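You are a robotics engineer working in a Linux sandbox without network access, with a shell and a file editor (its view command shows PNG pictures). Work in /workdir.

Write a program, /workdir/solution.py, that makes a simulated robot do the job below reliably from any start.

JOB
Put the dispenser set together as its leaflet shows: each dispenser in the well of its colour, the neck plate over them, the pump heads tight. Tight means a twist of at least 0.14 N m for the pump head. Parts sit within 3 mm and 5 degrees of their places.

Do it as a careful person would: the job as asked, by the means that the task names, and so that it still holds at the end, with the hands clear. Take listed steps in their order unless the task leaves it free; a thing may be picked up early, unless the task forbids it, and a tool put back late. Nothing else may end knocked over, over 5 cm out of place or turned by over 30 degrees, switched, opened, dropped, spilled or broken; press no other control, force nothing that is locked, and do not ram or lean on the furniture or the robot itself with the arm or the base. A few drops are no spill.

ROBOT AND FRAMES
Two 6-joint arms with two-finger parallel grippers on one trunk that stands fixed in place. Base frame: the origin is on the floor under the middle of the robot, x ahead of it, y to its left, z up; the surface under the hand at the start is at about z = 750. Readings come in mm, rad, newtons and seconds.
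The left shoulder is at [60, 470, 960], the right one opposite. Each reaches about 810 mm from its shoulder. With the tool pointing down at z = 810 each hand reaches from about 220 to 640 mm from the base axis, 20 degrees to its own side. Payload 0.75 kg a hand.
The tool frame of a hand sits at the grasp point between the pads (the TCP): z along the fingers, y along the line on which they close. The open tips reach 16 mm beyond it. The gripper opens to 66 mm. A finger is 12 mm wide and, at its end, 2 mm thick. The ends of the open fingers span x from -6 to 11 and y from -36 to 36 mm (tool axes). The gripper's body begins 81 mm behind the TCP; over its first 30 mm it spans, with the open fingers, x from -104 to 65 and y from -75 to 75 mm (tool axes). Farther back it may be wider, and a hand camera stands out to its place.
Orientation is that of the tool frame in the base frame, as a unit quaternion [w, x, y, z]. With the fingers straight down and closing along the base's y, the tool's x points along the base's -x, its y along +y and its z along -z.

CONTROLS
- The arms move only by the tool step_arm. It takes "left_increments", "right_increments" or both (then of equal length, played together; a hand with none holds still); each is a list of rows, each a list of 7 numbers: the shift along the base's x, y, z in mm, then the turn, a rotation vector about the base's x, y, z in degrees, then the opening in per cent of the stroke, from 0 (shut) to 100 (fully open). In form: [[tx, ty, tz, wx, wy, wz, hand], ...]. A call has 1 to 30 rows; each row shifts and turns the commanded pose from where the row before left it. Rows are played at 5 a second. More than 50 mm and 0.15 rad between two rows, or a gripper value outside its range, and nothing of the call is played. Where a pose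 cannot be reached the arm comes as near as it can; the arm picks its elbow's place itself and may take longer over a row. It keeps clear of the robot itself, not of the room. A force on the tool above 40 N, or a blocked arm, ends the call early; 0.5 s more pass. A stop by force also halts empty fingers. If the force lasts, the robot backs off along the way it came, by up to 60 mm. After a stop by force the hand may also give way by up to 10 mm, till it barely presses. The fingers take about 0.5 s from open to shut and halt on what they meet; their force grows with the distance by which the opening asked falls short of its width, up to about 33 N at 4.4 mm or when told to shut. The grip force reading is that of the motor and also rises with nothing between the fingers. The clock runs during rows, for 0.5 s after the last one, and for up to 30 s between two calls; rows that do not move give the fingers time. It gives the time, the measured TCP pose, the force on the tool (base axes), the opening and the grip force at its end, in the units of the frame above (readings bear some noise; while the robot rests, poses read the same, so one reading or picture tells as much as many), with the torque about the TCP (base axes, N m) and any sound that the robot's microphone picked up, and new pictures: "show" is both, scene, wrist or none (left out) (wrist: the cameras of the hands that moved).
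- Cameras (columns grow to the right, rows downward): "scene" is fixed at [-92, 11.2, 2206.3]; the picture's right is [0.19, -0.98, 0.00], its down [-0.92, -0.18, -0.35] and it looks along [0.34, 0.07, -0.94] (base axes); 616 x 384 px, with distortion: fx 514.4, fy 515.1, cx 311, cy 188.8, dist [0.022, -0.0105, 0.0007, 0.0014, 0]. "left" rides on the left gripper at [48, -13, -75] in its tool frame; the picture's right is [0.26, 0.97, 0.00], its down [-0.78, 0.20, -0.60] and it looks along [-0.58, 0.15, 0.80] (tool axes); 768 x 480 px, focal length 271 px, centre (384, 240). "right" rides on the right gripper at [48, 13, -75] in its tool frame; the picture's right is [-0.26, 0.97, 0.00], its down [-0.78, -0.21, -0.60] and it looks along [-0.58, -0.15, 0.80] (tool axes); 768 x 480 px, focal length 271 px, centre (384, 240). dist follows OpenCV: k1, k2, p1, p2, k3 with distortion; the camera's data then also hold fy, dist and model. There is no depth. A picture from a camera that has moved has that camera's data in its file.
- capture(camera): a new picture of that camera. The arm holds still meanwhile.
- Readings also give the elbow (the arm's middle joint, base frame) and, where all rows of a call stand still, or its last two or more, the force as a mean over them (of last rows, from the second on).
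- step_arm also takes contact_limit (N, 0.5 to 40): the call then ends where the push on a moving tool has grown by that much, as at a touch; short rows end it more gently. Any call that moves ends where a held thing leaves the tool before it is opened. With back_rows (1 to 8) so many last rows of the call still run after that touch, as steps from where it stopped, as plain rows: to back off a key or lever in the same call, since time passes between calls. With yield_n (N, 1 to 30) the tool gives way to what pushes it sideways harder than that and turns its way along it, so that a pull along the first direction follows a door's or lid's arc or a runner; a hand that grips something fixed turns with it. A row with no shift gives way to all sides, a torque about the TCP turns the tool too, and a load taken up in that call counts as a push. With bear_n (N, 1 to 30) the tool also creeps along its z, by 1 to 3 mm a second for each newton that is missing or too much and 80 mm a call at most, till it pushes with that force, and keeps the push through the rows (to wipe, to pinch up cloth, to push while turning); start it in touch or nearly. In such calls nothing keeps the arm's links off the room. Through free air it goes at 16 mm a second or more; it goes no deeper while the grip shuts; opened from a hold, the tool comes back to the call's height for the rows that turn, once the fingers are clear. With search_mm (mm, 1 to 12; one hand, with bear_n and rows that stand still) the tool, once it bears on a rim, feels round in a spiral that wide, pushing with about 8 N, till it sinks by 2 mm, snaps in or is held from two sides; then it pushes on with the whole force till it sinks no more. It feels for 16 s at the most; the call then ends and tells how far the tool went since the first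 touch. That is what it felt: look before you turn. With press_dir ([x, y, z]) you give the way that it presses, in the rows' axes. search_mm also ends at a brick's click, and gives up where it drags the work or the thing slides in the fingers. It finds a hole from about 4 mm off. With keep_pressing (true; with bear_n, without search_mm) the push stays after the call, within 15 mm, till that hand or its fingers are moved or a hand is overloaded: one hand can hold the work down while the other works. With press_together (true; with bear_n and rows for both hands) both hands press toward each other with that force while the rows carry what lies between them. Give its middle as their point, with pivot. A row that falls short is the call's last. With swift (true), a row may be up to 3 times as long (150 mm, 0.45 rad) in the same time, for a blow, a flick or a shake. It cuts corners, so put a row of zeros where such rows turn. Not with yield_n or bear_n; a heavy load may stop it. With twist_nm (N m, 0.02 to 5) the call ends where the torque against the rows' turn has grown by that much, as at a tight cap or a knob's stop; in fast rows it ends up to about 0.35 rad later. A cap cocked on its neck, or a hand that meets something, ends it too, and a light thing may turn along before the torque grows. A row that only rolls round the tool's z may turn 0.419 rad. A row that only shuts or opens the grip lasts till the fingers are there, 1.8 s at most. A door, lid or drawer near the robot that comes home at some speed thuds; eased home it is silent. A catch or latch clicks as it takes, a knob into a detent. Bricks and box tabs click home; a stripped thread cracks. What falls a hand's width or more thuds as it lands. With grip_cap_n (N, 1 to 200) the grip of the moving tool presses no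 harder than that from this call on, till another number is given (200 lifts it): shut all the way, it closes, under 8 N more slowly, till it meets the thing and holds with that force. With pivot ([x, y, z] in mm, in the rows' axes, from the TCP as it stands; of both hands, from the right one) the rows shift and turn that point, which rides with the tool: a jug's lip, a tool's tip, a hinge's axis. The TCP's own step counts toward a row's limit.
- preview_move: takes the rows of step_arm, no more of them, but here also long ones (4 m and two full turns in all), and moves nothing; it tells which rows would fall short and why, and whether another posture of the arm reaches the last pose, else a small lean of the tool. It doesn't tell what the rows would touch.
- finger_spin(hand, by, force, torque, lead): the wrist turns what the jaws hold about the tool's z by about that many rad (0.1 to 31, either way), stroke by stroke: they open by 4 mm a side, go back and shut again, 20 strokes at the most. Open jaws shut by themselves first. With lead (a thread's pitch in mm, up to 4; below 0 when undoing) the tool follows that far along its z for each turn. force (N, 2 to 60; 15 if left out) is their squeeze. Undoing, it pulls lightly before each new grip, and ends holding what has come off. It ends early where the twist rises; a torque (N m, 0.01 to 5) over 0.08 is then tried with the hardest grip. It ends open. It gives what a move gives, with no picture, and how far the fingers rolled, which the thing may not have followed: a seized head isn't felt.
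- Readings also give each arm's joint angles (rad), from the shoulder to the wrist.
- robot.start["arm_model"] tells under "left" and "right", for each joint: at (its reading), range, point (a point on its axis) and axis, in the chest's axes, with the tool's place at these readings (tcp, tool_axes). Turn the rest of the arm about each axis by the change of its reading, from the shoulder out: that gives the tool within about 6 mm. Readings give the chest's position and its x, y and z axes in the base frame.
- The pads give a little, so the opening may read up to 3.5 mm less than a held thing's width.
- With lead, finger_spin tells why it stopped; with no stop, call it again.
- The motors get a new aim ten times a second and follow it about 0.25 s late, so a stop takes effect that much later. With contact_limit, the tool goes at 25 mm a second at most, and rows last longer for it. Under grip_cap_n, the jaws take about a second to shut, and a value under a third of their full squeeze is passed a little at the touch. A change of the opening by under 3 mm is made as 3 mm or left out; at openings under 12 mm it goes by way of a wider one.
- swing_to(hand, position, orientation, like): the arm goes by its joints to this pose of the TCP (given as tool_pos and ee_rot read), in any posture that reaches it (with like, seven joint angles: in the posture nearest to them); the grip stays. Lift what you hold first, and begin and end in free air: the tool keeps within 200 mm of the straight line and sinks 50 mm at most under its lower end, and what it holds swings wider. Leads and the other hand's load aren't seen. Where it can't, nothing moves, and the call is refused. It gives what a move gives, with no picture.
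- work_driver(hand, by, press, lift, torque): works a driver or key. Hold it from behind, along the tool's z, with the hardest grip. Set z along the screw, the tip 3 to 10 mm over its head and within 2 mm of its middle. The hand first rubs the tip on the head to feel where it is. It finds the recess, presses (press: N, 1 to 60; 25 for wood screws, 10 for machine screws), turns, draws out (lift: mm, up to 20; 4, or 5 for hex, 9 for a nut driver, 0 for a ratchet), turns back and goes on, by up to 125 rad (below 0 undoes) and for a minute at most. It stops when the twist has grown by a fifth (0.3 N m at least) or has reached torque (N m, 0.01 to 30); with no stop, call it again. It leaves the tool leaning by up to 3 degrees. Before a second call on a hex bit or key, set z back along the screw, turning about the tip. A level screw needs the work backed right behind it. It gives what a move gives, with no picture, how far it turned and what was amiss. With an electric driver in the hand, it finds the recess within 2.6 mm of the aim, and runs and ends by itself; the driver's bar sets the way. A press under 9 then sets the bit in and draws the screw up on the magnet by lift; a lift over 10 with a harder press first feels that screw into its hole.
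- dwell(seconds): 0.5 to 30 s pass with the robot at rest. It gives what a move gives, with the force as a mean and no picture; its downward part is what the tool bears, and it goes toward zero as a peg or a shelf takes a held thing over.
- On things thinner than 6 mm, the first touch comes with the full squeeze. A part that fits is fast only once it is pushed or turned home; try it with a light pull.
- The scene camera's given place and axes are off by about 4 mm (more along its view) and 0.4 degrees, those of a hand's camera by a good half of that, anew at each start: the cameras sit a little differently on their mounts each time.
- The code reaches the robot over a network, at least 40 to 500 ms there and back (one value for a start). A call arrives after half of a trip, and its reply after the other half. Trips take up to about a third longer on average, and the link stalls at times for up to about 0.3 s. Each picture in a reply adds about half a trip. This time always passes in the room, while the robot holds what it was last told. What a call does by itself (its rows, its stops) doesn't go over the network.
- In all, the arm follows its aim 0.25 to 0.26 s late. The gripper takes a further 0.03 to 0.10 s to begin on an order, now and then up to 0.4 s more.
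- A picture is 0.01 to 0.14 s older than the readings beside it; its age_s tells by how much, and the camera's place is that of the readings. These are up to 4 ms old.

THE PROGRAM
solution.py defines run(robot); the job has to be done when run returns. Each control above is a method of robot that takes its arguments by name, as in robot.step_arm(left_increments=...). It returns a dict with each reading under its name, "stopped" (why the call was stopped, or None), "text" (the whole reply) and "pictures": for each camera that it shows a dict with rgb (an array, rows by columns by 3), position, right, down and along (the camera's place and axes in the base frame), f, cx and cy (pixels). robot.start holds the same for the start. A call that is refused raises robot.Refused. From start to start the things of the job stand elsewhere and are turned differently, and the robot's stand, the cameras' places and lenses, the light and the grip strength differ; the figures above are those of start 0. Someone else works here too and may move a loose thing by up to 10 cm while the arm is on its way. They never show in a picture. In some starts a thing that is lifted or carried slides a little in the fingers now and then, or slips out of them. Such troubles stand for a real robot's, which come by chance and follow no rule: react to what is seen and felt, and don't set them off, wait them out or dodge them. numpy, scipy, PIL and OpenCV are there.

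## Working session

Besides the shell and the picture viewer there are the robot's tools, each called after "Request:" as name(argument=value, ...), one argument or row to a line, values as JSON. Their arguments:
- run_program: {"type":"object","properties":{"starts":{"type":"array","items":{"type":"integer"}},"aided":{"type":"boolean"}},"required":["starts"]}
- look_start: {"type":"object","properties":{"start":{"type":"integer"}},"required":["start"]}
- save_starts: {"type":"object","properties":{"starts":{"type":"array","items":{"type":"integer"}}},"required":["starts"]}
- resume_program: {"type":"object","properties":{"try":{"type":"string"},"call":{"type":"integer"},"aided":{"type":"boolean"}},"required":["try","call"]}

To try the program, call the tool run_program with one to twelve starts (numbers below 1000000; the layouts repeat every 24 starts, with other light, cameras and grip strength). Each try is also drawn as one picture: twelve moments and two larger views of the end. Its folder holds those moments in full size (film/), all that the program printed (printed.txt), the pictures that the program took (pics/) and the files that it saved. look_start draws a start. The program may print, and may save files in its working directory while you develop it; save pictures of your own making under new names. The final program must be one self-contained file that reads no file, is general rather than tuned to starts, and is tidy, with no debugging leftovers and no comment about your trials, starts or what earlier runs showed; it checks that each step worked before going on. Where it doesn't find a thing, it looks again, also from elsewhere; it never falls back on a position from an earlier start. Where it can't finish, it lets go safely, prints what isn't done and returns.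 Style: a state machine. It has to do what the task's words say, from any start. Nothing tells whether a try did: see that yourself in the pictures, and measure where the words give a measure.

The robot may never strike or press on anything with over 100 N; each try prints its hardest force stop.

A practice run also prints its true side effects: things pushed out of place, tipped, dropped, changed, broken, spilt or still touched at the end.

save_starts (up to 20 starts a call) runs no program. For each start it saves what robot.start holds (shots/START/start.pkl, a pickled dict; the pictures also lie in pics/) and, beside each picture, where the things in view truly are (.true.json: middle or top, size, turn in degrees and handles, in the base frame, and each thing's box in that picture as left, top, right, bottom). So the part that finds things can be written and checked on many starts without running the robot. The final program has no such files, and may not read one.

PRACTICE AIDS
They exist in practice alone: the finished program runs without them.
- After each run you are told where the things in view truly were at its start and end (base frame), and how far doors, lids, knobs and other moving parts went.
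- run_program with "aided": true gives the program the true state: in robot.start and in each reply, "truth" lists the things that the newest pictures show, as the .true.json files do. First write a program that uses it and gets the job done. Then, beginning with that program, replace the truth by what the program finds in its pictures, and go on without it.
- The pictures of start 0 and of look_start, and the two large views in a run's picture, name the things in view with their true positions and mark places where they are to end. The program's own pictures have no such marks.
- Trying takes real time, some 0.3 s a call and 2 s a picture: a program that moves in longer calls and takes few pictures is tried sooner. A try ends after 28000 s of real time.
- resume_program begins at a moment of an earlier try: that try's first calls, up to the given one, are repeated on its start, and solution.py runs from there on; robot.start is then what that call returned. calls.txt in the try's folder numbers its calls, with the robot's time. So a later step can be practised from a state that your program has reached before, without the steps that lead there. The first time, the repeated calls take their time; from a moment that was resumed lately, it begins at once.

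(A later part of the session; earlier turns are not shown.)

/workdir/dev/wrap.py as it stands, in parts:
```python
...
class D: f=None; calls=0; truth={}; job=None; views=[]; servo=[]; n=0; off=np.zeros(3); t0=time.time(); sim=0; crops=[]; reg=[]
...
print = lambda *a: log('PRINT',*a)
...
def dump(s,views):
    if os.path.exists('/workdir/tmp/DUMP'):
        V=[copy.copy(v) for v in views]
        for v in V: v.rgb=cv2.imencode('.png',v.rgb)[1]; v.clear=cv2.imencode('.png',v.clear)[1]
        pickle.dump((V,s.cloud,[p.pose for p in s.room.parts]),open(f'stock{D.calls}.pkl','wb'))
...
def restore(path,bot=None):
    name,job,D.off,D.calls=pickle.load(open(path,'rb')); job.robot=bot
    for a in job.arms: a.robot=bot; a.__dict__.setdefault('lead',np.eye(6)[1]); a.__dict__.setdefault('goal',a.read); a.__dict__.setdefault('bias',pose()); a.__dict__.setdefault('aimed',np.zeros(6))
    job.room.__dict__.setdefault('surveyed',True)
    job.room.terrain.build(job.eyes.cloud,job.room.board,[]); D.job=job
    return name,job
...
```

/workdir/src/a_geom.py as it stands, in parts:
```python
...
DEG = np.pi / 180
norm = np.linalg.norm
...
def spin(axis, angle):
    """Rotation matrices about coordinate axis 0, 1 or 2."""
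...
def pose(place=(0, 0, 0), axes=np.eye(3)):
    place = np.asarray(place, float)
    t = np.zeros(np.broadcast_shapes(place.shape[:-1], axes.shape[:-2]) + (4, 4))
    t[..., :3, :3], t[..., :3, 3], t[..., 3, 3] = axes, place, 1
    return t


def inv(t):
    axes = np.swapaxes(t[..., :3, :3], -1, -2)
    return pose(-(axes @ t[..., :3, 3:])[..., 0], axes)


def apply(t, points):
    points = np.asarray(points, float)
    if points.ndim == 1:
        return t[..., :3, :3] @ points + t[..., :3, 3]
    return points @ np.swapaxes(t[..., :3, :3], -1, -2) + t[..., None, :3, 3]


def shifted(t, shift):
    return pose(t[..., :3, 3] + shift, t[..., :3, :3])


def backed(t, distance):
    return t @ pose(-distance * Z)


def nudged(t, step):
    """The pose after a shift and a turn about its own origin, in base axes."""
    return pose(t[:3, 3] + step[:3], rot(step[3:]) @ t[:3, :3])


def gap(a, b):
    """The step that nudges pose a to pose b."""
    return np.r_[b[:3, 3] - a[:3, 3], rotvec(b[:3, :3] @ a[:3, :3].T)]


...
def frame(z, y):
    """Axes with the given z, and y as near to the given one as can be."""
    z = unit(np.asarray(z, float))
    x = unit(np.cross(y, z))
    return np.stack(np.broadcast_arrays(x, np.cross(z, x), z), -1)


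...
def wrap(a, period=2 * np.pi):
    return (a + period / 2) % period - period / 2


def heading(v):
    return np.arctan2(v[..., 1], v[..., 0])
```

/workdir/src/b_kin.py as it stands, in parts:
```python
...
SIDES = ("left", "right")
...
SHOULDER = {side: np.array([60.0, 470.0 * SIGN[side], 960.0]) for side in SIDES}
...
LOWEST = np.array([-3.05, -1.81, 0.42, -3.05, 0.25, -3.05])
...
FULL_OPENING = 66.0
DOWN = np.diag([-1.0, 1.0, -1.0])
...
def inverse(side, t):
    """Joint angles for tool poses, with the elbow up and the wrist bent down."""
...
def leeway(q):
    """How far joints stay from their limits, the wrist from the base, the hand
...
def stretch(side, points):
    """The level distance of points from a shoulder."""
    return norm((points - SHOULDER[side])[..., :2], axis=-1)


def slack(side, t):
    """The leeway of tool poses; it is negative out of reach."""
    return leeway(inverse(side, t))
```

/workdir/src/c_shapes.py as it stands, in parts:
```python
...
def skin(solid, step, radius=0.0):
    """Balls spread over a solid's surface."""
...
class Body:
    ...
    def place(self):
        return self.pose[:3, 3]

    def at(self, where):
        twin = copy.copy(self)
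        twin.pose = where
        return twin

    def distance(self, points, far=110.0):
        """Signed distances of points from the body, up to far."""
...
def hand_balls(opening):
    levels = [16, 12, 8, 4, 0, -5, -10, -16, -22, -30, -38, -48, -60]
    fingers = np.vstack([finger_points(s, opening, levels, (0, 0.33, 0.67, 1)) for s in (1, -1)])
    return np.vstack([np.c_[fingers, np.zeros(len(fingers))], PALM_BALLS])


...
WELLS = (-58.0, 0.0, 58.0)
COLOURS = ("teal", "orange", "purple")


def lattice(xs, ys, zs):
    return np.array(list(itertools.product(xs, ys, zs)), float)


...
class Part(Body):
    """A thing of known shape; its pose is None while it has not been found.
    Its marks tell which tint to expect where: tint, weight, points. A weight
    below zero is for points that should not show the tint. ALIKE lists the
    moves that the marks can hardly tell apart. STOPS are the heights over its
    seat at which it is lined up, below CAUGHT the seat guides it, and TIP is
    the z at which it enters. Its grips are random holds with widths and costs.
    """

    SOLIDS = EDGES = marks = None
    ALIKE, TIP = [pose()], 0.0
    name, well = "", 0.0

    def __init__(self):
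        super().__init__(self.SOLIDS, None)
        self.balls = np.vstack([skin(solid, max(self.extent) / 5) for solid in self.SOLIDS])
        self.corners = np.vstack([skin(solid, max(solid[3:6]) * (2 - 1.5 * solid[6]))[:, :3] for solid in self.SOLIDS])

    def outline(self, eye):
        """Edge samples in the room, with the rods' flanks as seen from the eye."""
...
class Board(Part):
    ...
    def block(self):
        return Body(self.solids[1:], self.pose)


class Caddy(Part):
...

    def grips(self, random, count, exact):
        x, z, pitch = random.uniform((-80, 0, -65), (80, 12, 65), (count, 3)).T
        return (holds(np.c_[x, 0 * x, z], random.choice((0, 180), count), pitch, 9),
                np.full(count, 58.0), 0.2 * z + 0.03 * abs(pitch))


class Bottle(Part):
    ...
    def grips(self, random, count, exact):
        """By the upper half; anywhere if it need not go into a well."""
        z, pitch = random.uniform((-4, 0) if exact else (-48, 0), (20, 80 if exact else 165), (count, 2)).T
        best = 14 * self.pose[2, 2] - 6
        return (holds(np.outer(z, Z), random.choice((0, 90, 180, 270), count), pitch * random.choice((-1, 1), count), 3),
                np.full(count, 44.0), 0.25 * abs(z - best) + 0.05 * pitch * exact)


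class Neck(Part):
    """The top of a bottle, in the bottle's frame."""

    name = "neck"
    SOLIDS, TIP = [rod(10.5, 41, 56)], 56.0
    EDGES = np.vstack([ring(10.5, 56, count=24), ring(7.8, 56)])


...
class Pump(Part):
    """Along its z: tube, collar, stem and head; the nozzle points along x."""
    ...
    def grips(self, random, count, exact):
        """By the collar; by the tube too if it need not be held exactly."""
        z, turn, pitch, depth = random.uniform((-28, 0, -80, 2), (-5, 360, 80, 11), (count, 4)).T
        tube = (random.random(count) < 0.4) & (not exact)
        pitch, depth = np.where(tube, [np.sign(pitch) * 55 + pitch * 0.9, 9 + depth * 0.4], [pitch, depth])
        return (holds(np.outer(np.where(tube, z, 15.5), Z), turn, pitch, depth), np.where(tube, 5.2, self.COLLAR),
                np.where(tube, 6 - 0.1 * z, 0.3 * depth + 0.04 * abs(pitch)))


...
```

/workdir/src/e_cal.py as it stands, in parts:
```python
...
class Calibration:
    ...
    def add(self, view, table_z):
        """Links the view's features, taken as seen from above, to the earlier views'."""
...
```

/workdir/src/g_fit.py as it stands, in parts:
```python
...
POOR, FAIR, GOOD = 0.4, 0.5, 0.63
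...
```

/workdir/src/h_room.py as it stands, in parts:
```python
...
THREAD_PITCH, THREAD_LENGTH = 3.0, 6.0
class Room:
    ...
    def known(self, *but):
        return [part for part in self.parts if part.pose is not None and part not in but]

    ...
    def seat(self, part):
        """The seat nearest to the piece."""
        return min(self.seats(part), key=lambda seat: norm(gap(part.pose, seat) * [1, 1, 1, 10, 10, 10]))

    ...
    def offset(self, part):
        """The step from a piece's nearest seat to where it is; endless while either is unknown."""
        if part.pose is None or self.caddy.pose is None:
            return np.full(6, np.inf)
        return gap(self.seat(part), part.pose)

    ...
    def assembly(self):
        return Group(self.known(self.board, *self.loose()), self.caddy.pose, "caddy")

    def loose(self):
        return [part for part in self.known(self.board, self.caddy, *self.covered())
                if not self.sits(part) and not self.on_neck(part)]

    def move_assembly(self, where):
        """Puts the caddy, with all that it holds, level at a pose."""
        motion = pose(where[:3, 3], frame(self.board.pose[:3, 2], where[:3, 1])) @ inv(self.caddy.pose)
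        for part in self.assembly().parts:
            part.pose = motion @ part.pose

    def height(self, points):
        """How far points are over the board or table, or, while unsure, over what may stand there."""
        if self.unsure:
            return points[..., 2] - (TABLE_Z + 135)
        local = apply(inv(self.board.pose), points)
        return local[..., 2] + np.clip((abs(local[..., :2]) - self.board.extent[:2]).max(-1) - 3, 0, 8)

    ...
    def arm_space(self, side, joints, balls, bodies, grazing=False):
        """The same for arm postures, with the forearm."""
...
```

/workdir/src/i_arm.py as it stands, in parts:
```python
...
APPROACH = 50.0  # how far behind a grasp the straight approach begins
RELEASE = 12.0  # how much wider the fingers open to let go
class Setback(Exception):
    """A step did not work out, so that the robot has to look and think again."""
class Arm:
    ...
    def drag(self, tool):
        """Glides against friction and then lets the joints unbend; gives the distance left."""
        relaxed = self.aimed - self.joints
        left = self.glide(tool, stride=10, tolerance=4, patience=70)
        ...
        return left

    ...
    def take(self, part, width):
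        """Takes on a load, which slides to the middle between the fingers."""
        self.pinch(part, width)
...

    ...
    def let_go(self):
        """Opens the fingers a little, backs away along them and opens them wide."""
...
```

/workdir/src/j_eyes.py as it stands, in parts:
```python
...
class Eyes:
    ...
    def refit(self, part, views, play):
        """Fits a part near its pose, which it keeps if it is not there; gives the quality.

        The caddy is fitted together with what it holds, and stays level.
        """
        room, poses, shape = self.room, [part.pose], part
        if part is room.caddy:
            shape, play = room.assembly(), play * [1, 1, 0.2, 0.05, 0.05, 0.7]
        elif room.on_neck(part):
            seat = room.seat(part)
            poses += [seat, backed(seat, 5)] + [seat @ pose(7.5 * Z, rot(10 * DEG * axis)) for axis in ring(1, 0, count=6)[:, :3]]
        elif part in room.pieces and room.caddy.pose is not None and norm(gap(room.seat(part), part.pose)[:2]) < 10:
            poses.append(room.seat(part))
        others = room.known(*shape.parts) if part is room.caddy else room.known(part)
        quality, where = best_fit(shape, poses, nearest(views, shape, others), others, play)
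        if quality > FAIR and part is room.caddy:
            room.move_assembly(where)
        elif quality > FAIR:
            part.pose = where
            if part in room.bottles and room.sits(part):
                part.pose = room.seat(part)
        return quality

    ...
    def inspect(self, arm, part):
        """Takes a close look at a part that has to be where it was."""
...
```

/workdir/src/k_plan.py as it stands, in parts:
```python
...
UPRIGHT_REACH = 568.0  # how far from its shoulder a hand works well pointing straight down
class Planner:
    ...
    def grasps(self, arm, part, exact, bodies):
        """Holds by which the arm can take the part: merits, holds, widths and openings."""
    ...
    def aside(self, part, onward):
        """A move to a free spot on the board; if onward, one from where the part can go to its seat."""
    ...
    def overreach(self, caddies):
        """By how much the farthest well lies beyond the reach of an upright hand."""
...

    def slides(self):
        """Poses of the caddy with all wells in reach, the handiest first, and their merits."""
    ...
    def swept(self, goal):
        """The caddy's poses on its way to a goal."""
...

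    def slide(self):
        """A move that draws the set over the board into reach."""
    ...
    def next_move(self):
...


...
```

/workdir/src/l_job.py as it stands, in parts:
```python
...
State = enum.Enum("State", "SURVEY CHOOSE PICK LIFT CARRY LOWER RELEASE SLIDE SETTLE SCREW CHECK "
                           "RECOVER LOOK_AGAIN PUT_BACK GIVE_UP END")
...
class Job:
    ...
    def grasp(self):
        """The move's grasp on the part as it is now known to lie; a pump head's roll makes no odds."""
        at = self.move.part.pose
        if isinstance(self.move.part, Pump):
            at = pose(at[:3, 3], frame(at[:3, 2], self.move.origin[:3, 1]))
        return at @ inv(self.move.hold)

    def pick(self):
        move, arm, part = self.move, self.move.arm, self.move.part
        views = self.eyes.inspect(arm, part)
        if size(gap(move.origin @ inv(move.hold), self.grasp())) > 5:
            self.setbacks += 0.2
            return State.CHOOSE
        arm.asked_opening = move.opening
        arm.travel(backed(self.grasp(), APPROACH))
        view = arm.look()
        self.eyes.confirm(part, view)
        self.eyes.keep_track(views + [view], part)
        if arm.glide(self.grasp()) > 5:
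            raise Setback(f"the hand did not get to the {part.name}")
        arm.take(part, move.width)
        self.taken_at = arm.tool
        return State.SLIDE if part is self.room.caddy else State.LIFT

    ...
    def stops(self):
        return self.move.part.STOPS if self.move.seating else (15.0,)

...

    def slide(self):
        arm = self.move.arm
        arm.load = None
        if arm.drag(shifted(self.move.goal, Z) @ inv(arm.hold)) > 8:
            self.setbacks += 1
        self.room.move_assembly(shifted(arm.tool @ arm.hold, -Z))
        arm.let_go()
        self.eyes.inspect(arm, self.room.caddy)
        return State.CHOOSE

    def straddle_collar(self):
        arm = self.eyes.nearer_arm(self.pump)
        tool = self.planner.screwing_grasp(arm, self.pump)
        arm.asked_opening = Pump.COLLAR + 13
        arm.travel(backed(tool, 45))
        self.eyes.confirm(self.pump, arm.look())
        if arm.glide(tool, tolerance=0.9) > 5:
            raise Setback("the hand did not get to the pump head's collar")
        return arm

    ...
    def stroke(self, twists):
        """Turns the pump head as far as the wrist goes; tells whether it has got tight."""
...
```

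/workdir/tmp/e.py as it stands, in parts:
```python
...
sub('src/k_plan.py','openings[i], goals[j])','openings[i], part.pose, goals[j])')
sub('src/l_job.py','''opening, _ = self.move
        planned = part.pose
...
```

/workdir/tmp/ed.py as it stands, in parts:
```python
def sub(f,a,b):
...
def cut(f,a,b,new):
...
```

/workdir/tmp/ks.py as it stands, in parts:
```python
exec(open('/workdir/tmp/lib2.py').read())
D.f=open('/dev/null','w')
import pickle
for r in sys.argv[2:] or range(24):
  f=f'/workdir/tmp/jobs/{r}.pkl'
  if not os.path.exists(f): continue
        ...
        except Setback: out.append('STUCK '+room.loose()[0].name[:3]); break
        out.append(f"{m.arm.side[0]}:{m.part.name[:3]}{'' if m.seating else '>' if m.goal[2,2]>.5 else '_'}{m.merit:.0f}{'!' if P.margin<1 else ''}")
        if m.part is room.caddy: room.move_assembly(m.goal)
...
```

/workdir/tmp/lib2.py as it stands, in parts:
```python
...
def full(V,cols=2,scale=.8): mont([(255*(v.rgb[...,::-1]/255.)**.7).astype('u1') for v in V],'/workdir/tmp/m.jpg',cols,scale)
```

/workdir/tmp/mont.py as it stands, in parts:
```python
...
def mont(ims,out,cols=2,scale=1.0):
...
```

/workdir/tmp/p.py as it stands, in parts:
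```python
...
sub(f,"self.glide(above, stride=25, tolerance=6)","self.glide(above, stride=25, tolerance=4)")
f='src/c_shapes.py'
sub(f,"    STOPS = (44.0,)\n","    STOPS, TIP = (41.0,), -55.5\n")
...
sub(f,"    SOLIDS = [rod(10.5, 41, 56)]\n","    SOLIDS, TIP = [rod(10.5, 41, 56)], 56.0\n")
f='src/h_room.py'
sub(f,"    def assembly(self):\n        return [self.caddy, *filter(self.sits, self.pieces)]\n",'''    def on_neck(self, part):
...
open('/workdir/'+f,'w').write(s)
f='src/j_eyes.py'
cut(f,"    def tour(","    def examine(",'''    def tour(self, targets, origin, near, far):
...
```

```bash
cd /workdir && (python3 tmp/ks.py 1 0 1 2 3 4 5 > tmp/o1 2>&1 & python3 tmp/ks.py 1 6 7 8 9 10 11 > tmp/o2 2>&1; wait); cat tmp/o1 tmp/o2
```

```text
0 61s l:pur>63 r:pur30 l:ora45 l:tea50 l:pum_73 l:nec37 l:cad>-9 l:pum41 r:pum_67 r:pum22 r:pum24!
1 28s l:pur50 l:ora40 l:tea38 r:nec43 l:pum_77 STUCK pum
2 43s l:pur47 l:ora52 l:tea52 l:nec45 r:pum37 r:pum_65 l:pum41 l:pum_60 l:pum40
3 55s l:pur50 l:ora50 l:tea51 l:nec>59 l:nec44 l:cad>-15 r:pum39 STUCK pum
4 50s l:pur52 l:ora52 l:tea47 l:pum_73 r:nec31 l:pum43 l:pum_74 l:pum29 STUCK pum
5 37s l:pur47 l:ora51 l:tea52 l:pum_68 r:nec38 l:pum43 r:pum33 STUCK pum
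6 16s l:pur51 l:ora52 STUCK tea
7 43s l:pur48 l:ora45 l:tea52 l:nec43 l:cad>-13 l:pum34 l:pum_67 l:pum36 r:pum_60 l:pum37
8 68s r:pur50 l:tea52 l:ora_77 r:ora23 r:nec39 r:pum_73 l:cad>-15 r:pum39 r:pum31 r:pum_52 l:pum44
9 59s l:tea52 l:ora46 l:pur52 l:pum_73 l:nec42 r:cad>-8 l:pum44 STUCK pum
10 63s l:pur52 l:ora52 l:tea_67! l:tea45 l:pum_75 l:nec31 l:pum44 l:pum_74 l:pum40 r:pum_69 l:pum40
11 16s l:pur50 l:ora52 STUCK tea
```

```bash
cd /workdir && cat > tmp/kd.py <<'EOF'
exec(open('/workdir/tmp/lib2.py').read())
D.f=open('/dev/null','w')
def upto(r,n,seed=0):
    job=restore(f'/workdir/tmp/jobs/{r}.pkl')[1]; room,P=job.room,job.planner; P.random=np.random.default_rng(seed)
    for k in range(n):
        m=P.next_move()
        if m.part is room.caddy: room.move_assembly(m.goal)
        else: m.part.pose=m.goal
    P.margin=3.
    return job,room,P
def plan_view(room,txt=''):
    im=np.full((500,900,3),255,np.uint8); u=lambda p:np.c_[450-p[:,1],680-p[:,0]].astype(np.int32)
    g=np.indices((500,900))[:,::3,::3].reshape(2,-1).T; pts=np.c_[680-g[:,0],450-g[:,1]]
    for z,c in((775,215),(830,180),(890,140),(950,90)):
        for a,b in g[room.terrain.distance(np.c_[pts,np.full(len(pts),z)])<=0]: im[a:a+3,b:b+3]=c
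    for p in room.known():
        col={'te':(160,160,0),'or':(0,130,255),'pu':(200,0,160),'ne':(0,160,0),'ca':(255,0,0),'wo':(60,100,150)}[p.name[:2]] if p.name!='pump head' else (0,0,0)
        for s in p.solids: cv2.polylines(im,[cv2.convexHull(u(apply(p.pose,skin(s,10)[:,:3])))],True,col,2)
    for s in SIDES: cv2.circle(im,tuple(u(SHOULDER[s][None])[0].tolist()),int(UPRIGHT_REACH),(0,0,255))
    cv2.putText(im,str(txt),(5,490),0,1.2,(0,0,255),2); return im
EOF
cat > tmp/x.py <<'EOF'
exec(open('/workdir/tmp/kd.py').read())
L=[]
for r,n in((1,5),(3,7),(4,8),(5,7),(9,7),(6,2),(11,2)):
    job,room,P=upto(r,n); L.append(plan_view(room,r)); room.terrain.field=None
    pickle.dump(('choose',job,D.off,0),open(f'/workdir/tmp/jobs/s{r}.pkl','wb'))
mont(L,'/workdir/tmp/m.jpg',3,.55)
EOF
python3 tmp/x.py
```

```text
(no output)
```

View /workdir/tmp/m.jpg

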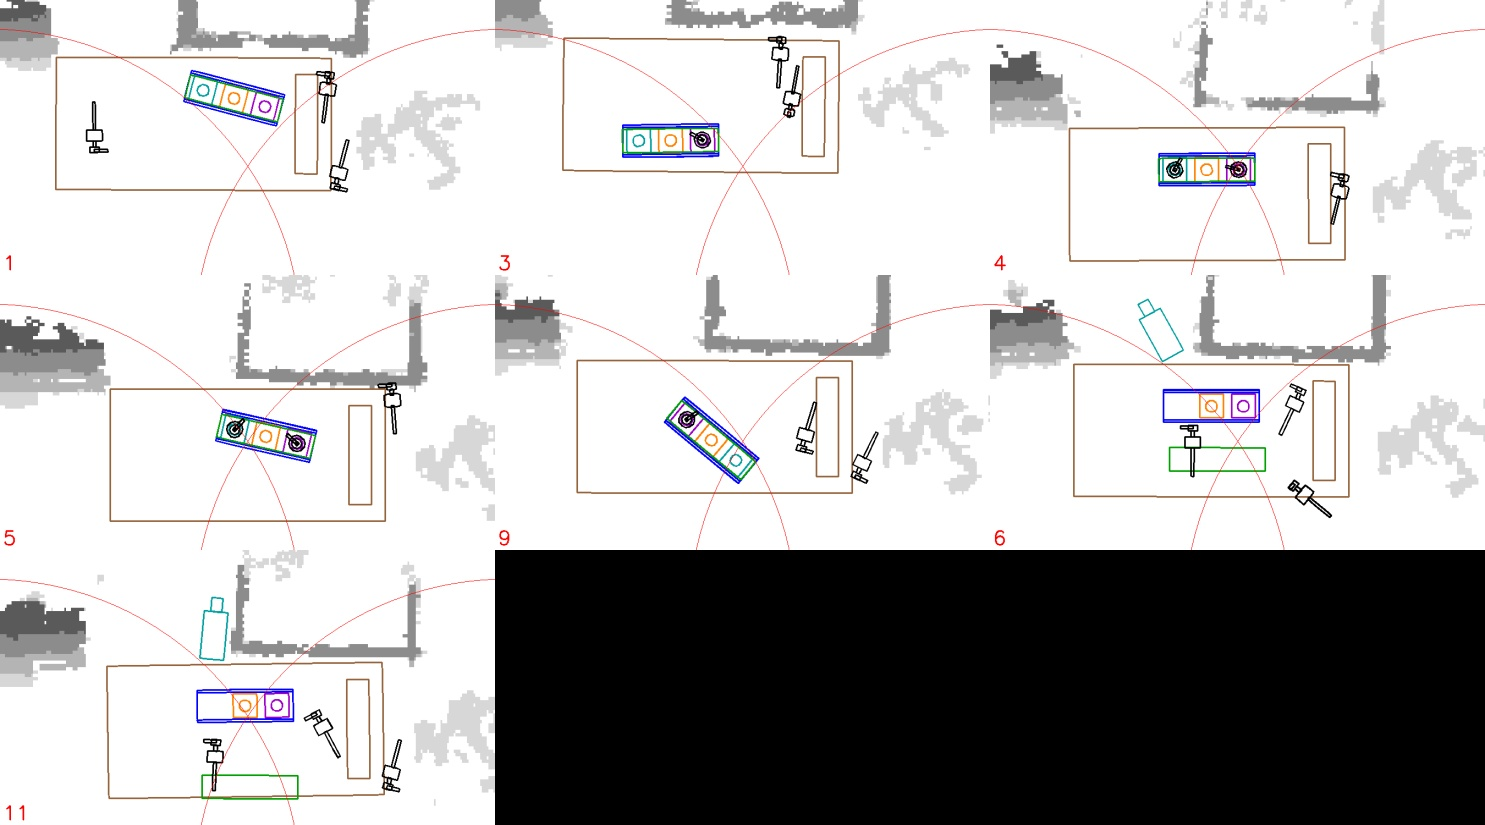

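```bash
cd /workdir && cat > tmp/x.py <<'EOF'
exec(open('/workdir/tmp/kd.py').read())
for r in (1,3,4,5,9,6,11):
    job,room,P=upto(f's{r}',0)
    print(r,'overreach',P.overreach(room.caddy.pose).round(),end=' ')
    if r==1:
        goals,b=P.slides(); others=room.known(*room.assembly().parts)
        space=np.array([room.space(shifted(P.swept(g),5*Z),room.caddy.balls,others,grazing=True) for g in goals])
        print(len(goals),(space>np.linspace(-2,12,10)).all(1).sum(),space[0],[len(P.grasps(a,room.caddy,True,room.known(room.caddy))[0]) for a in job.arms],[bool(P.slide()) for _ in range(4)]); continue
    for p in [p for p in room.loose() if type(p) is type(room.loose()[0])]:
        print(p.name[:3],[[len(P.grasps(a,p,e,room.known(p))[0]) for a in job.arms] for e in(True,False)],bool(P.aside(p,False)),end=' | ')
    print()
EOF
python3 tmp/x.py
```

```text
1 overreach 59.0 150 123 [21.1 22.  22.8 23.7 24.5 25.4 26.2 27.1 27.9 28.8] [0, 0] [False, False, False, False]
3 overreach -28.0 pum [[0, 0], [0, 0]] False | pum [[0, 0], [0, 24]] False | 
4 overreach -6.0 pum [[0, 0], [0, 0]] False | 
5 overreach -6.0 pum [[0, 0], [0, 2]] False | 
9 overreach -30.0 pum [[0, 0], [0, 0]] False | pum [[0, 0], [0, 2]] False | 
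6 overreach 30.0 tea [[0, 0], [0, 0]] False | 
11 overreach 7.0 tea [[0, 0], [0, 0]] False | 
```

```bash
cd /workdir && cat > src/k_plan.py <<'EOF'
# ---------------------------------------------------------------- planning

Move = collections.namedtuple("Move", "merit arm part hold width opening origin goal use")

RUN_UP = 8.0  # the drop over which a part is brought into line
UPRIGHT_REACH = 568.0  # how far from its shoulder a hand works well pointing straight down
STRADDLE = Pump.COLLAR + 10  # the opening with which the fingers go down round a pump head


def best_of(moves):
    return max(filter(None, moves), key=lambda move: move.merit, default=None)


class Planner:
    """Chooses arms, holds and goals that are in reach and leave the most room."""

    def __init__(self, arms, room):
        self.arms, self.room = arms, room
        self.random = np.random.default_rng(0)
        self.margin = 3.0

    def sift(self, side, stations, openings, costs, bodies):
        """The indices and merits of candidates that are in reach and clear at all their stations."""
        joints = inverse(side, stations[0])
        merits = -3 * (abs(joints[:, 3]) - 1.3).clip(0) - 12 * (0.95 - joints[:, 2]).clip(0) - costs
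        order = np.argsort(-merits + self.random.normal(0, 5, len(merits)))
        order = order[(leeway(joints[order]) > 0.07) & (stations[0][order, 2, 2] < -0.15)][:5000]
        joints = inverse(side, np.array([tools[order] for tools in stations]))
        ease = leeway(joints).min(0)
        space = np.where(ease > 0.07, 30.0, -1)
        for postures, coarseness in [(joints[0], 11), (joints[0], 3), *zip(joints, itertools.repeat(1))]:
            space[np.cumsum(space > self.margin) > 200 * coarseness ** 1.35] = -1
            for opening in np.unique(openings):
                live = (space > self.margin) & (openings[order] == opening)
                space[live] = np.minimum(space[live], self.room.arm_space(
                    side, postures[live], hand_balls(opening)[::coarseness], bodies, grazing=True))
        merits = merits[order] + 30 * np.minimum(ease, 0.25) + np.interp(space, (0, 3, 7, 20), (-10, 0, 10, 15))
        return order[space > self.margin], merits[space > self.margin]

    def grasps(self, arm, part, starts, use):
        """Moves, still without a goal, by which the arm can take the part at one of the poses."""
        holds, widths, costs = part.grips(self.random, 30000, use)
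        origins = self.random.choice(starts, len(holds))
        openings = np.minimum(widths + self.random.choice((9.0, 14.0, 20.0), len(holds)), FULL_OPENING)
        tools = origins @ inv(holds)
        stations = [*(backed(tools, distance) for distance in (0, 15, 32, APPROACH)), shifted(tools, 45 * Z)]
        order, merits = self.sift(arm.side, stations, openings, costs - 0.4 * (openings - widths), self.room.known(part))
        for width in np.unique(widths):
            balls = hand_balls(width)
            squeeze = part.at(pose()).distance(apply(inv(holds[order]), balls[:, :3])) - 2 * balls[:, 3].clip(0, 4)
            merits[(squeeze.min(1) < -0.5) & (widths[order] == width)] = -np.inf
        return [Move(merit, arm, part, holds[i], widths[i], openings[i], origins[i], None, use)
                for i, merit in zip(order, merits) if merit > -np.inf]

    def pairings(self, grasps, goals, bonus):
        """Moves that pair an arm's grasps with goals at which it can let go."""
        if not grasps or not len(goals):
            return []
        merits, (arm, *_), (part, *_), holds, widths, *_, (use, *_) = zip(*grasps)
        i, j = np.indices((len(grasps), len(goals))).reshape(2, -1)
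        tools = goals[j] @ inv(np.array(holds))[i]
        rise = {Use.SEAT: part.STOPS[0] + RUN_UP, Use.CARRY: 30, Use.DRAG: 5}[use]
        stations = [tools, backed(tools, 20), backed(tools, APPROACH), shifted(tools, rise / 2 * Z), shifted(tools, rise * Z)]
        order, merits = self.sift(arm.side, stations, np.minimum(np.take(widths, i) + RELEASE, FULL_OPENING),
                                  -np.take(merits, i) - bonus[j], self.room.known(part))
        return [grasps[i[k]]._replace(merit=merit, goal=goals[j[k]]) for k, merit in zip(order, merits)]

    def moves(self, part, use, goals, bonus, starts=None):
        """Ways for either arm to bring a part, from its pose or one of those given, to a goal."""
        starts = part.pose[None] if starts is None else starts
        return [move for arm in self.arms if len(starts) and len(goals)
                for move in self.pairings(self.grasps(arm, part, starts, use), goals, bonus)]

    def by_way_of(self, moves, use, ends):
        """The best of the moves after which the part can be taken anew and brought to one of the ends."""
        onward = moves and best_of(self.moves(moves[0].part, use, np.array([move.goal for move in moves]),
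                                              np.array([move.merit for move in moves]), ends))
        return onward and best_of(move for move in moves if np.array_equal(move.goal, onward.goal))

    def free_seats(self, part):
        """Seats and their merits; of the necks, the middle one is best taken first."""
        seats = self.room.seats(part)
        for other in self.room.pumps if isinstance(part, Pump) else []:
            if other is not part:
                seats = seats[norm(seats[:, :3, 3] - other.place, axis=1) > 30]
        return seats, -0.05 * norm((seats - self.room.caddy.pose)[:, :2, 3], axis=1)

    def on_board(self, part, axes, rim, count):
        """Random poses of a part resting on the board with the given axes, turned any way."""
        board = self.room.board
        turned = pose(axes=spin(2, self.random.uniform(-np.pi, np.pi, count)) @ axes)
        points = apply(turned, part.corners)
        limit = board.extent[:2] - rim
        low, high = -limit - points[..., :2].min(1), limit - points[..., :2].max(1)
        places = np.c_[low + (high - low) * self.random.random((count, 2)), -points[..., 2].min(1)]
        return board.pose @ shifted(turned, places)

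    def free_spots(self, part):
        """Poses on the board with room round them, and their merits; a lying bottle is best stood up."""
        roll, attitudes = heading(part.pose[2]), [np.eye(3)]
        if isinstance(part, Pump):
            attitudes = [spin(1, -np.pi / 2) @ spin(2, -roll)]
        elif isinstance(part, Bottle) and part.pose[2, 2] < 0.8:
            attitudes.append(spin(1, -np.pi / 2) @ spin(2, wrap(roll, np.pi / 2) - roll))
        found = []
        for axes, side in itertools.product(attitudes, SIDES):
            spots = self.on_board(part, axes, 20 if isinstance(part, Pump) else 8, 1500)
            space = self.room.space(shifted(spots, 3 * Z), part.balls[::3], self.room.known(part), grazing=True)
            bonus = 0.4 * space.clip(0, 45) - 0.1 * (stretch(side, spots[:, :3, 3]) - 520).clip(0) + 15 * axes[2, 2]
            order = np.argsort(-bonus + self.random.normal(0, 3, len(bonus)))
            found += [(spots[i], bonus[i]) for i in order[space[order] > 10][:160 // len(attitudes)]]
        return np.array([spot for spot, _ in found]), np.array([merit for _, merit in found])

    def to_seat(self, part):
        return best_of(self.moves(part, Use.SEAT, *self.free_seats(part)))

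    def aside(self, part):
        return best_of(self.moves(part, Use.CARRY, *self.free_spots(part)))

    def toward_seat(self, part):
        """A move that lays a part better for its seat, or that at least draws a bottle out of a tight place."""
        spots, bonus = self.free_spots(part)
        move = self.by_way_of(self.moves(part, Use.CARRY, spots, bonus), Use.SEAT, self.free_seats(part)[0])
        if move or not isinstance(part, Bottle) or part.pose[2, 2] > 0.5:
            return move
        steps = self.random.uniform(-1, 1, (400, 6)) * [110, 110, 0, 0, 0, 70 * DEG]
        goals = np.array([nudged(part.pose, step) for step in steps])
        return self.by_way_of(self.drags(part, goals, -0.05 * np.array([*map(size, steps)])), Use.CARRY, spots)

    def swept(self, part, goal):
        return np.array([nudged(part.pose, share * gap(part.pose, goal)) for share in np.linspace(0, 1, 11)])

    def drags(self, part, goals, bonus):
        """Moves that draw a part straight over the surface that it rests on."""
        room = self.room
        others = room.known(*room.assembly().parts) if part is room.caddy else room.known(part)
        ways = np.array([self.swept(part, goal) for goal in goals]).reshape(-1, 11, 4, 4)
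        space = room.space(shifted(ways, 12 * Z), part.balls[::2], others, grazing=True)
        ground = room.height(apply(ways, part.corners)).min(-1)
        free = ((space > np.linspace(-3, 12, 11)) & (ground > ground[:, :1].clip(None, 0) - 1.5)).all(1)
        return self.moves(part, Use.DRAG, goals[free], (bonus + 0.2 * space[:, -1].clip(0, 45))[free])

    def overreach(self, caddies):
        """By how much the farthest well lies beyond the reach of an upright hand."""
        wells = apply(caddies, lattice(WELLS, [0], [0]))
        return np.min([stretch(side, wells) for side in SIDES], 0).max(-1) - UPRIGHT_REACH

    def stands(self):
        """Poses of the caddy with all wells in reach, the handiest first, and their merits."""
        room, caddy = self.room, self.room.caddy
        goals = self.on_board(caddy, np.eye(3), 6, 40000)
        goals = goals[self.overreach(goals) < -8]
        wells = apply(goals, lattice(WELLS, [0], [100]))
        bonus = (-0.12 * norm(wells - apply(caddy.pose, lattice(WELLS, [0], [100])), axis=2).max(1)
                 - 0.2 * self.overreach(goals).clip(-25) + 0.1 * room.terrain.distance(wells).min(1).clip(0, 130)
                 - 0.1 * np.max([stretch(side, wells) for side in SIDES], (0, 2)).clip(690))
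        order = np.argsort(-bonus)[:150]
        return goals[order], bonus[order]

    def with_load(self, move):
        """The move again, else one aside, for the part as it now lies in the fingers; or None."""
        part, grasp = move.part, move._replace(merit=0, hold=move.arm.hold)
        goals = self.free_seats(part) if move.use is Use.SEAT else (move.goal[None], np.zeros(1))
        for self.margin in (3.0, 0.5):
            for again in filter(None, [best_of(self.pairings([grasp], *goals))]):
                return again
        return best_of(self.pairings([grasp._replace(use=Use.CARRY)], *self.free_spots(part)))

    def screwing_grasp(self, arm, pump):
        """The upright tool pose round a collar, clear of the nozzles, that leaves the longest stroke."""
        room = self.room
        turns = heading(pump.pose[:3, 0]) + np.add.outer((0, 180), (-18, -9, 0, 9, 18)).ravel() * DEG
        collar = apply(room.seat(pump), (16 + np.clip(room.offset(pump)[2], -THREAD_LENGTH, 6)) * Z)
        tools = pose(collar + 9 * Z, spin(2, turns) @ DOWN)
        rolls = inverse(arm.side, tools)[:, 5]
        space = room.space(tools, hand_balls(STRADDLE), [other for other in room.pumps if other is not pump])
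        return tools[np.argmin(np.where(rolls > LOWEST[5] + 0.12, rolls - space.clip(None, 3), np.inf))]

    def burdens(self, part):
        """The loose pieces that lie on or over a part."""
        def over(other):
            points = apply(other.pose, other.balls[:, :3])
            return any(part.distance(points - drop * Z).min() < min(part.distance(points).min() - 1, 1)
                       for drop in (3, 7, 12, 18, 24, 30))

        return [other for other in self.room.loose() if other.place[2] > part.place[2] and over(other)]

    def neighbours(self, part, poses):
        """The other loose pieces close to a part at any of the poses, the closest first."""
        points = apply(poses, part.balls[:, :3])
        near = {other: other.distance(points).min() for other in self.room.loose() if other is not part}
        return sorted((other for other in near if near[other] < 60), key=near.get)

    def options(self):
        """Moves that bring the job on, from the most direct to those that only make room."""
        room = self.room
        due = [part for part in room.loose() if type(part) is type(room.loose()[0])]
        free = [part for part in due if not self.burdens(part)]
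        if isinstance(due[0], Pump) and self.overreach(room.caddy.pose) > 0:
            goals, bonus = self.stands()
            yield best_of(self.drags(room.caddy, goals, bonus))
            for goal in goals[:1]:
                yield from map(self.aside, self.neighbours(room.caddy, self.swept(room.caddy, goal)))
            return
        if isinstance(due[0], Pump):
            yield best_of(map(self.to_seat, free))
        side = min(SIDES, key=lambda side: sum(stretch(side, part.place) for part in due))
        for part in sorted(free, key=lambda part: (part.pose[2, 2] > 0.5, -stretch(side, room.seat(part)[:3, 3]))):
            yield self.to_seat(part) or self.toward_seat(part)
        for part in due:
            yield from map(self.aside, self.burdens(part) or self.neighbours(part, part.pose))

    def next_move(self):
        for self.margin in (3.0, 2.0, 0.5):
            for move in filter(None, self.options()):
                return move
        raise Setback("no part can be moved safely")


EOF
cat > tmp/x.py <<'EOF'
import sys; sys.path.insert(0,'/workdir/tmp')
from ed import *
f='src/c_shapes.py'
sub(f,'''COLOURS = ("teal", "orange", "purple")
''','''COLOURS = ("teal", "orange", "purple")
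Use = enum.Enum("Use", "SEAT CARRY DRAG")  # what a grip has to be good for
''')
sub(f,"    ALIKE, TIP = [pose()], 0.0\n","    ALIKE, STOPS, TIP = [pose()], (15.0,), 0.0\n")
s=open('/workdir/'+f).read().replace("def grips(self, random, count, exact)","def grips(self, random, count, use)"); open('/workdir/'+f,'w').write(s)
cut(f,'''        """By the upper half; anywhere''',"class Neck",'''        """By the upper half to seat it, anywhere on the body to carry it, and by the neck to drag it."""
        z, turn, pitch = random.uniform((-48, 0, -165), (20, 360, 165), (count, 3)).T
        if use is Use.DRAG:
            return holds(46 * Z, turn, 75 + pitch / 6, 8), np.full(count, 21.0), 0.02 * abs(pitch)
        if use is Use.SEAT:
            z, pitch = 13 + 0.35 * z, pitch / 2
        return (holds(np.outer(z, Z), turn // 90 * 90, pitch, 3), np.full(count, 44.0),
                0.25 * abs(z + 6 - 14 * self.pose[2, 2]) + 0.05 * abs(pitch) * (use is Use.SEAT))


''')
sub(f,"& (not exact)","& (use is not Use.SEAT)")
f='src/l_job.py'
s=open('/workdir/'+f).read().replace("move.seating","move.use is Use.SEAT").replace("State.SLIDE if part is self.room.caddy","State.SLIDE if move.use is Use.DRAG").replace("else (15.0,)","else Part.STOPS"); open('/workdir/'+f,'w').write(s)
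cut(f,"    def slide(self","    def straddle",'''    def slide(self):
        """Draws the set, or a bottle that cannot be lifted where it lies, to a better place."""
        arm, part = self.move.arm, self.move.part
        arm.load = None
        if arm.drag(shifted(self.move.goal, Z) @ inv(arm.hold)) > 8:
            self.setbacks += 1
        self.room.shift(part, shifted(arm.tool @ arm.hold, -Z))
        arm.let_go()
        self.eyes.inspect(arm, part)
        return State.CHOOSE

''')
cut('src/h_room.py',"    def move_assembly","    def height",'''    def shift(self, part, where):
        """Notes a part's new pose; the caddy stays level and takes along all that it holds."""
        if part is not self.caddy:
            part.pose = where
            return
        motion = pose(where[:3, 3], frame(self.board.pose[:3, 2], where[:3, 1])) @ inv(part.pose)
        for member in self.assembly().parts:
            member.pose = motion @ member.pose

''')
sub('src/j_eyes.py','''        if quality > FAIR and part is room.caddy:
            room.move_assembly(where)
        elif quality > FAIR:
            part.pose = where
''','''        if quality > FAIR:
            room.shift(part, where)
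''')
for g in('tmp/ks.py','tmp/kd.py'):
    sub(g,"""        if m.part is room.caddy: room.move_assembly(m.goal)
        else: m.part.pose=m.goal""","        room.shift(m.part,m.goal)")
sub('tmp/ks.py',"'' if m.seating else","'' if m.use is Use.SEAT else '~' if m.use is Use.DRAG else")
EOF
python3 tmp/x.py; grep -n "move_assembly\|seating" src/*.py dev/wrap.py; cat > tmp/ks.sh <<'EOF'
#!/bin/bash
# ks.sh NSEEDS layouts...
cd /workdir; n=$1; shift; a=("$@"); h=$(( (${#a[@]}+1)/2 ))
OMP_NUM_THREADS=1 python3 tmp/ks.py $n ${a[@]:0:$h} > tmp/o1 2>&1 &
[ ${#a[@]} -gt 1 ] && OMP_NUM_THREADS=1 python3 tmp/ks.py $n ${a[@]:$h} > tmp/o2 2>&1 || true; wait; cat tmp/o1 tmp/o2 | cut -c1-200
EOF
chmod +x tmp/ks.sh; tmp/ks.sh 1 {0..11}
```

```text
0 49s l:pur>71 r:pur47 l:ora45 l:tea48 r:pum_64 l:nec38 l:cad~-17 r:pum36 r:pum35 r:pum_51 r:pum41
1 54s l:pur48 l:ora40 l:tea41 r:nec43 l:pum_66 l:pum_67 l:pum_68 l:pum_68 r:cad~-29 l:pum44 r:pum31 STUCK pum
2 36s l:pur44 l:ora52 l:tea49 l:nec44 r:pum37 l:pum35 l:pum_44 l:pum41
3 45s l:pur48 l:ora50 l:tea48 l:nec32 l:cad~-20 r:pum38 r:pum_46 r:pum12 STUCK pum
4 54s l:tea44 l:pur50 l:ora52 l:pum_61 r:nec31 l:pum42 l:pum_58 l:pum41 STUCK pum
5 42s l:pur44 l:ora51 l:tea49 l:pum_58 r:nec38 l:pum44 r:pum32 r:pum_50 l:pum41
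6 68s l:pur48 l:tea~46 l:tea_67 l:tea38 l:ora52 l:pum_53 l:nec28 l:cad~-12 l:pum32 l:pum23 r:pum_51 l:pum38
7 53s l:ora32 l:pur33 l:tea49 l:nec43 l:cad~-18 r:pum34 r:pum_45 l:pum44 r:pum_62 l:pum41
8 64s r:pur47 l:ora_40 l:ora23 l:tea48 r:nec40 l:pum_64 l:cad~-11 l:pum43 r:pum33 r:pum_20 r:pum33
9 61s l:ora47 l:tea48 l:pur49 l:pum_63 r:nec42 l:cad~-9 l:pum41 r:pum_38 l:pum34 STUCK pum
10 62s l:tea_27 r:tea33 l:pur50 l:ora52 l:pum_64 r:nec32 l:pum44 r:pum_59 l:pum41 r:pum_57 r:pum41
11 20s l:pur48 l:ora51 STUCK tea
```

```bash
cd /workdir && cat > tmp/bf.py <<'EOF'
exec(open('/workdir/tmp/kd.py').read())
def brute(job,p,use,spare=9,N=60000):
    room,P=job.room,job.planner; out=[]
    for a in job.arms:
        h,w,c=p.grips(P.random,N,use); t=p.pose@inv(h); ok=(slack(a.side,t)>.07)&(slack(a.side,backed(t,50))>.07)&(slack(a.side,shifted(t,45*Z))>.07)&(t[:,2,2]<-.15)
        for ww in np.unique(w):
            i=np.flatnonzero(ok&(w==ww))[:12000]
            if not len(i): continue
            B=hand_balls(min(ww+spare,66)); s=room.space(t[i],B[::7],room.known(p),True); i=i[np.argsort(-s)[:800]]
            s=room.arm_space(a.side,inverse(a.side,t[i]),B,room.known(p),True); k=i[s.argmax()]
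            out.append(f'{a.side[0]} w{ww:.0f} n{(ok&(w==ww)).sum()} best {s.max():.1f} ({(s>3).sum()}) z{t[k,:3,2]} at{inv(h[k])[:3,3]}')
    return out
if __name__=='__main__':
  for r in (1,3,4,9):
    job,room,P=upto(f's{r}',0)
    for p in room.loose():
        l=inv(room.board.pose)@p.pose
        if l[0,3]>150: print(r,'at',l[:3,3],'axis',(l[:3,2]*100).round(),'gap',room.board.block.distance(apply(p.pose,p.balls[:,:3])).min().round(1),*[o for o in brute(job,p,Use.CARRY) if o[0]=='r'],sep=' ')
  job,room,P=upto('s11',0); print(brute(job,room.bottles[0],Use.DRAG))
  job,room,P=upto('s1',0); print(brute(job,room.caddy,Use.DRAG))
EOF
python3 tmp/bf.py | tr -s ' '
```

```text
1 at [241.2 48.6 17.8] axis [ 13. 98. -12.] gap 0.2 r w5 n5028 best 5.1 (44) z[ 0.1 0.5 -0.9] at[ -9.9 7.4 -12.7] r w29 n690 best -7.6 (0) z[-0.2 0.7 -0.7] at[-8.6 4.6 21.3]
1 at [268.2 -73.4 7.8] axis [-25. -97. -6.] gap 23.3 r w5 n7052 best 17.6 (659) z[ 0.6 0.2 -0.7] at[-0.6 7.6 4. ] r w29 n9212 best 12.1 (145) z[ 0.6 0.1 -0.8] at[-1.3 11. 17.9]
3 at [167.9 28.9 18.8] axis [-17. -97. -18.] gap 3.8 r w5 n3899 best 4.1 (8) z[ 0.6 -0.4 -0.7] at[11.8 4.4 -1.5] r w29 n5424 best -1.9 (0) z[ 0.6 -0.5 -0.7] at[ 6.5 3.1 24.3]
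4 at [238.5 -10.7 17.8] axis [ 24. 96. -17.] gap -0.3 r w5 n7686 best 2.8 (0) z[-0.4 0.6 -0.7] at[-6.7 7.7 2.4] r w29 n5017 best -3.1 (0) z[-0.5 0.5 -0.7] at[-4.9 6.4 23.7]
9 at [169.4 0.4 16.4] axis [-28. -96. -3.] gap 0.1 r w5 n5785 best 3.6 (3) z[ 0.1 -0.5 -0.8] at[-11.5 6.3 -7.2] r w29 n8719 best -1.6 (0) z[ 0.1 -0.5 -0.9] at[-9.4 6.1 14.8]
9 at [275. -51.1 7.4] axis [-43. -90. -2.] gap 22.6 r w5 n7867 best 6.0 (174) z[ 0.5 -0. -0.9] at[-2.7 8.8 0.4] r w29 n10459 best 0.9 (0) z[ 0.5 0.1 -0.9] at[-1.9 10.7 16.2]
['l w21 n274 best 15.0 (71) z[ 0.1 -0.6 -0.8] at[-6.2 4.2 41.5]']
['l w58 n17436 best 0.0 (0) z[-0.2 -0.9 -0.4] at[-79.6 -0. 13.5]', 'r w58 n18225 best 3.2 (1) z[ 0.1 0.4 -0.9] at[64.3 -0. 21.6]']
```

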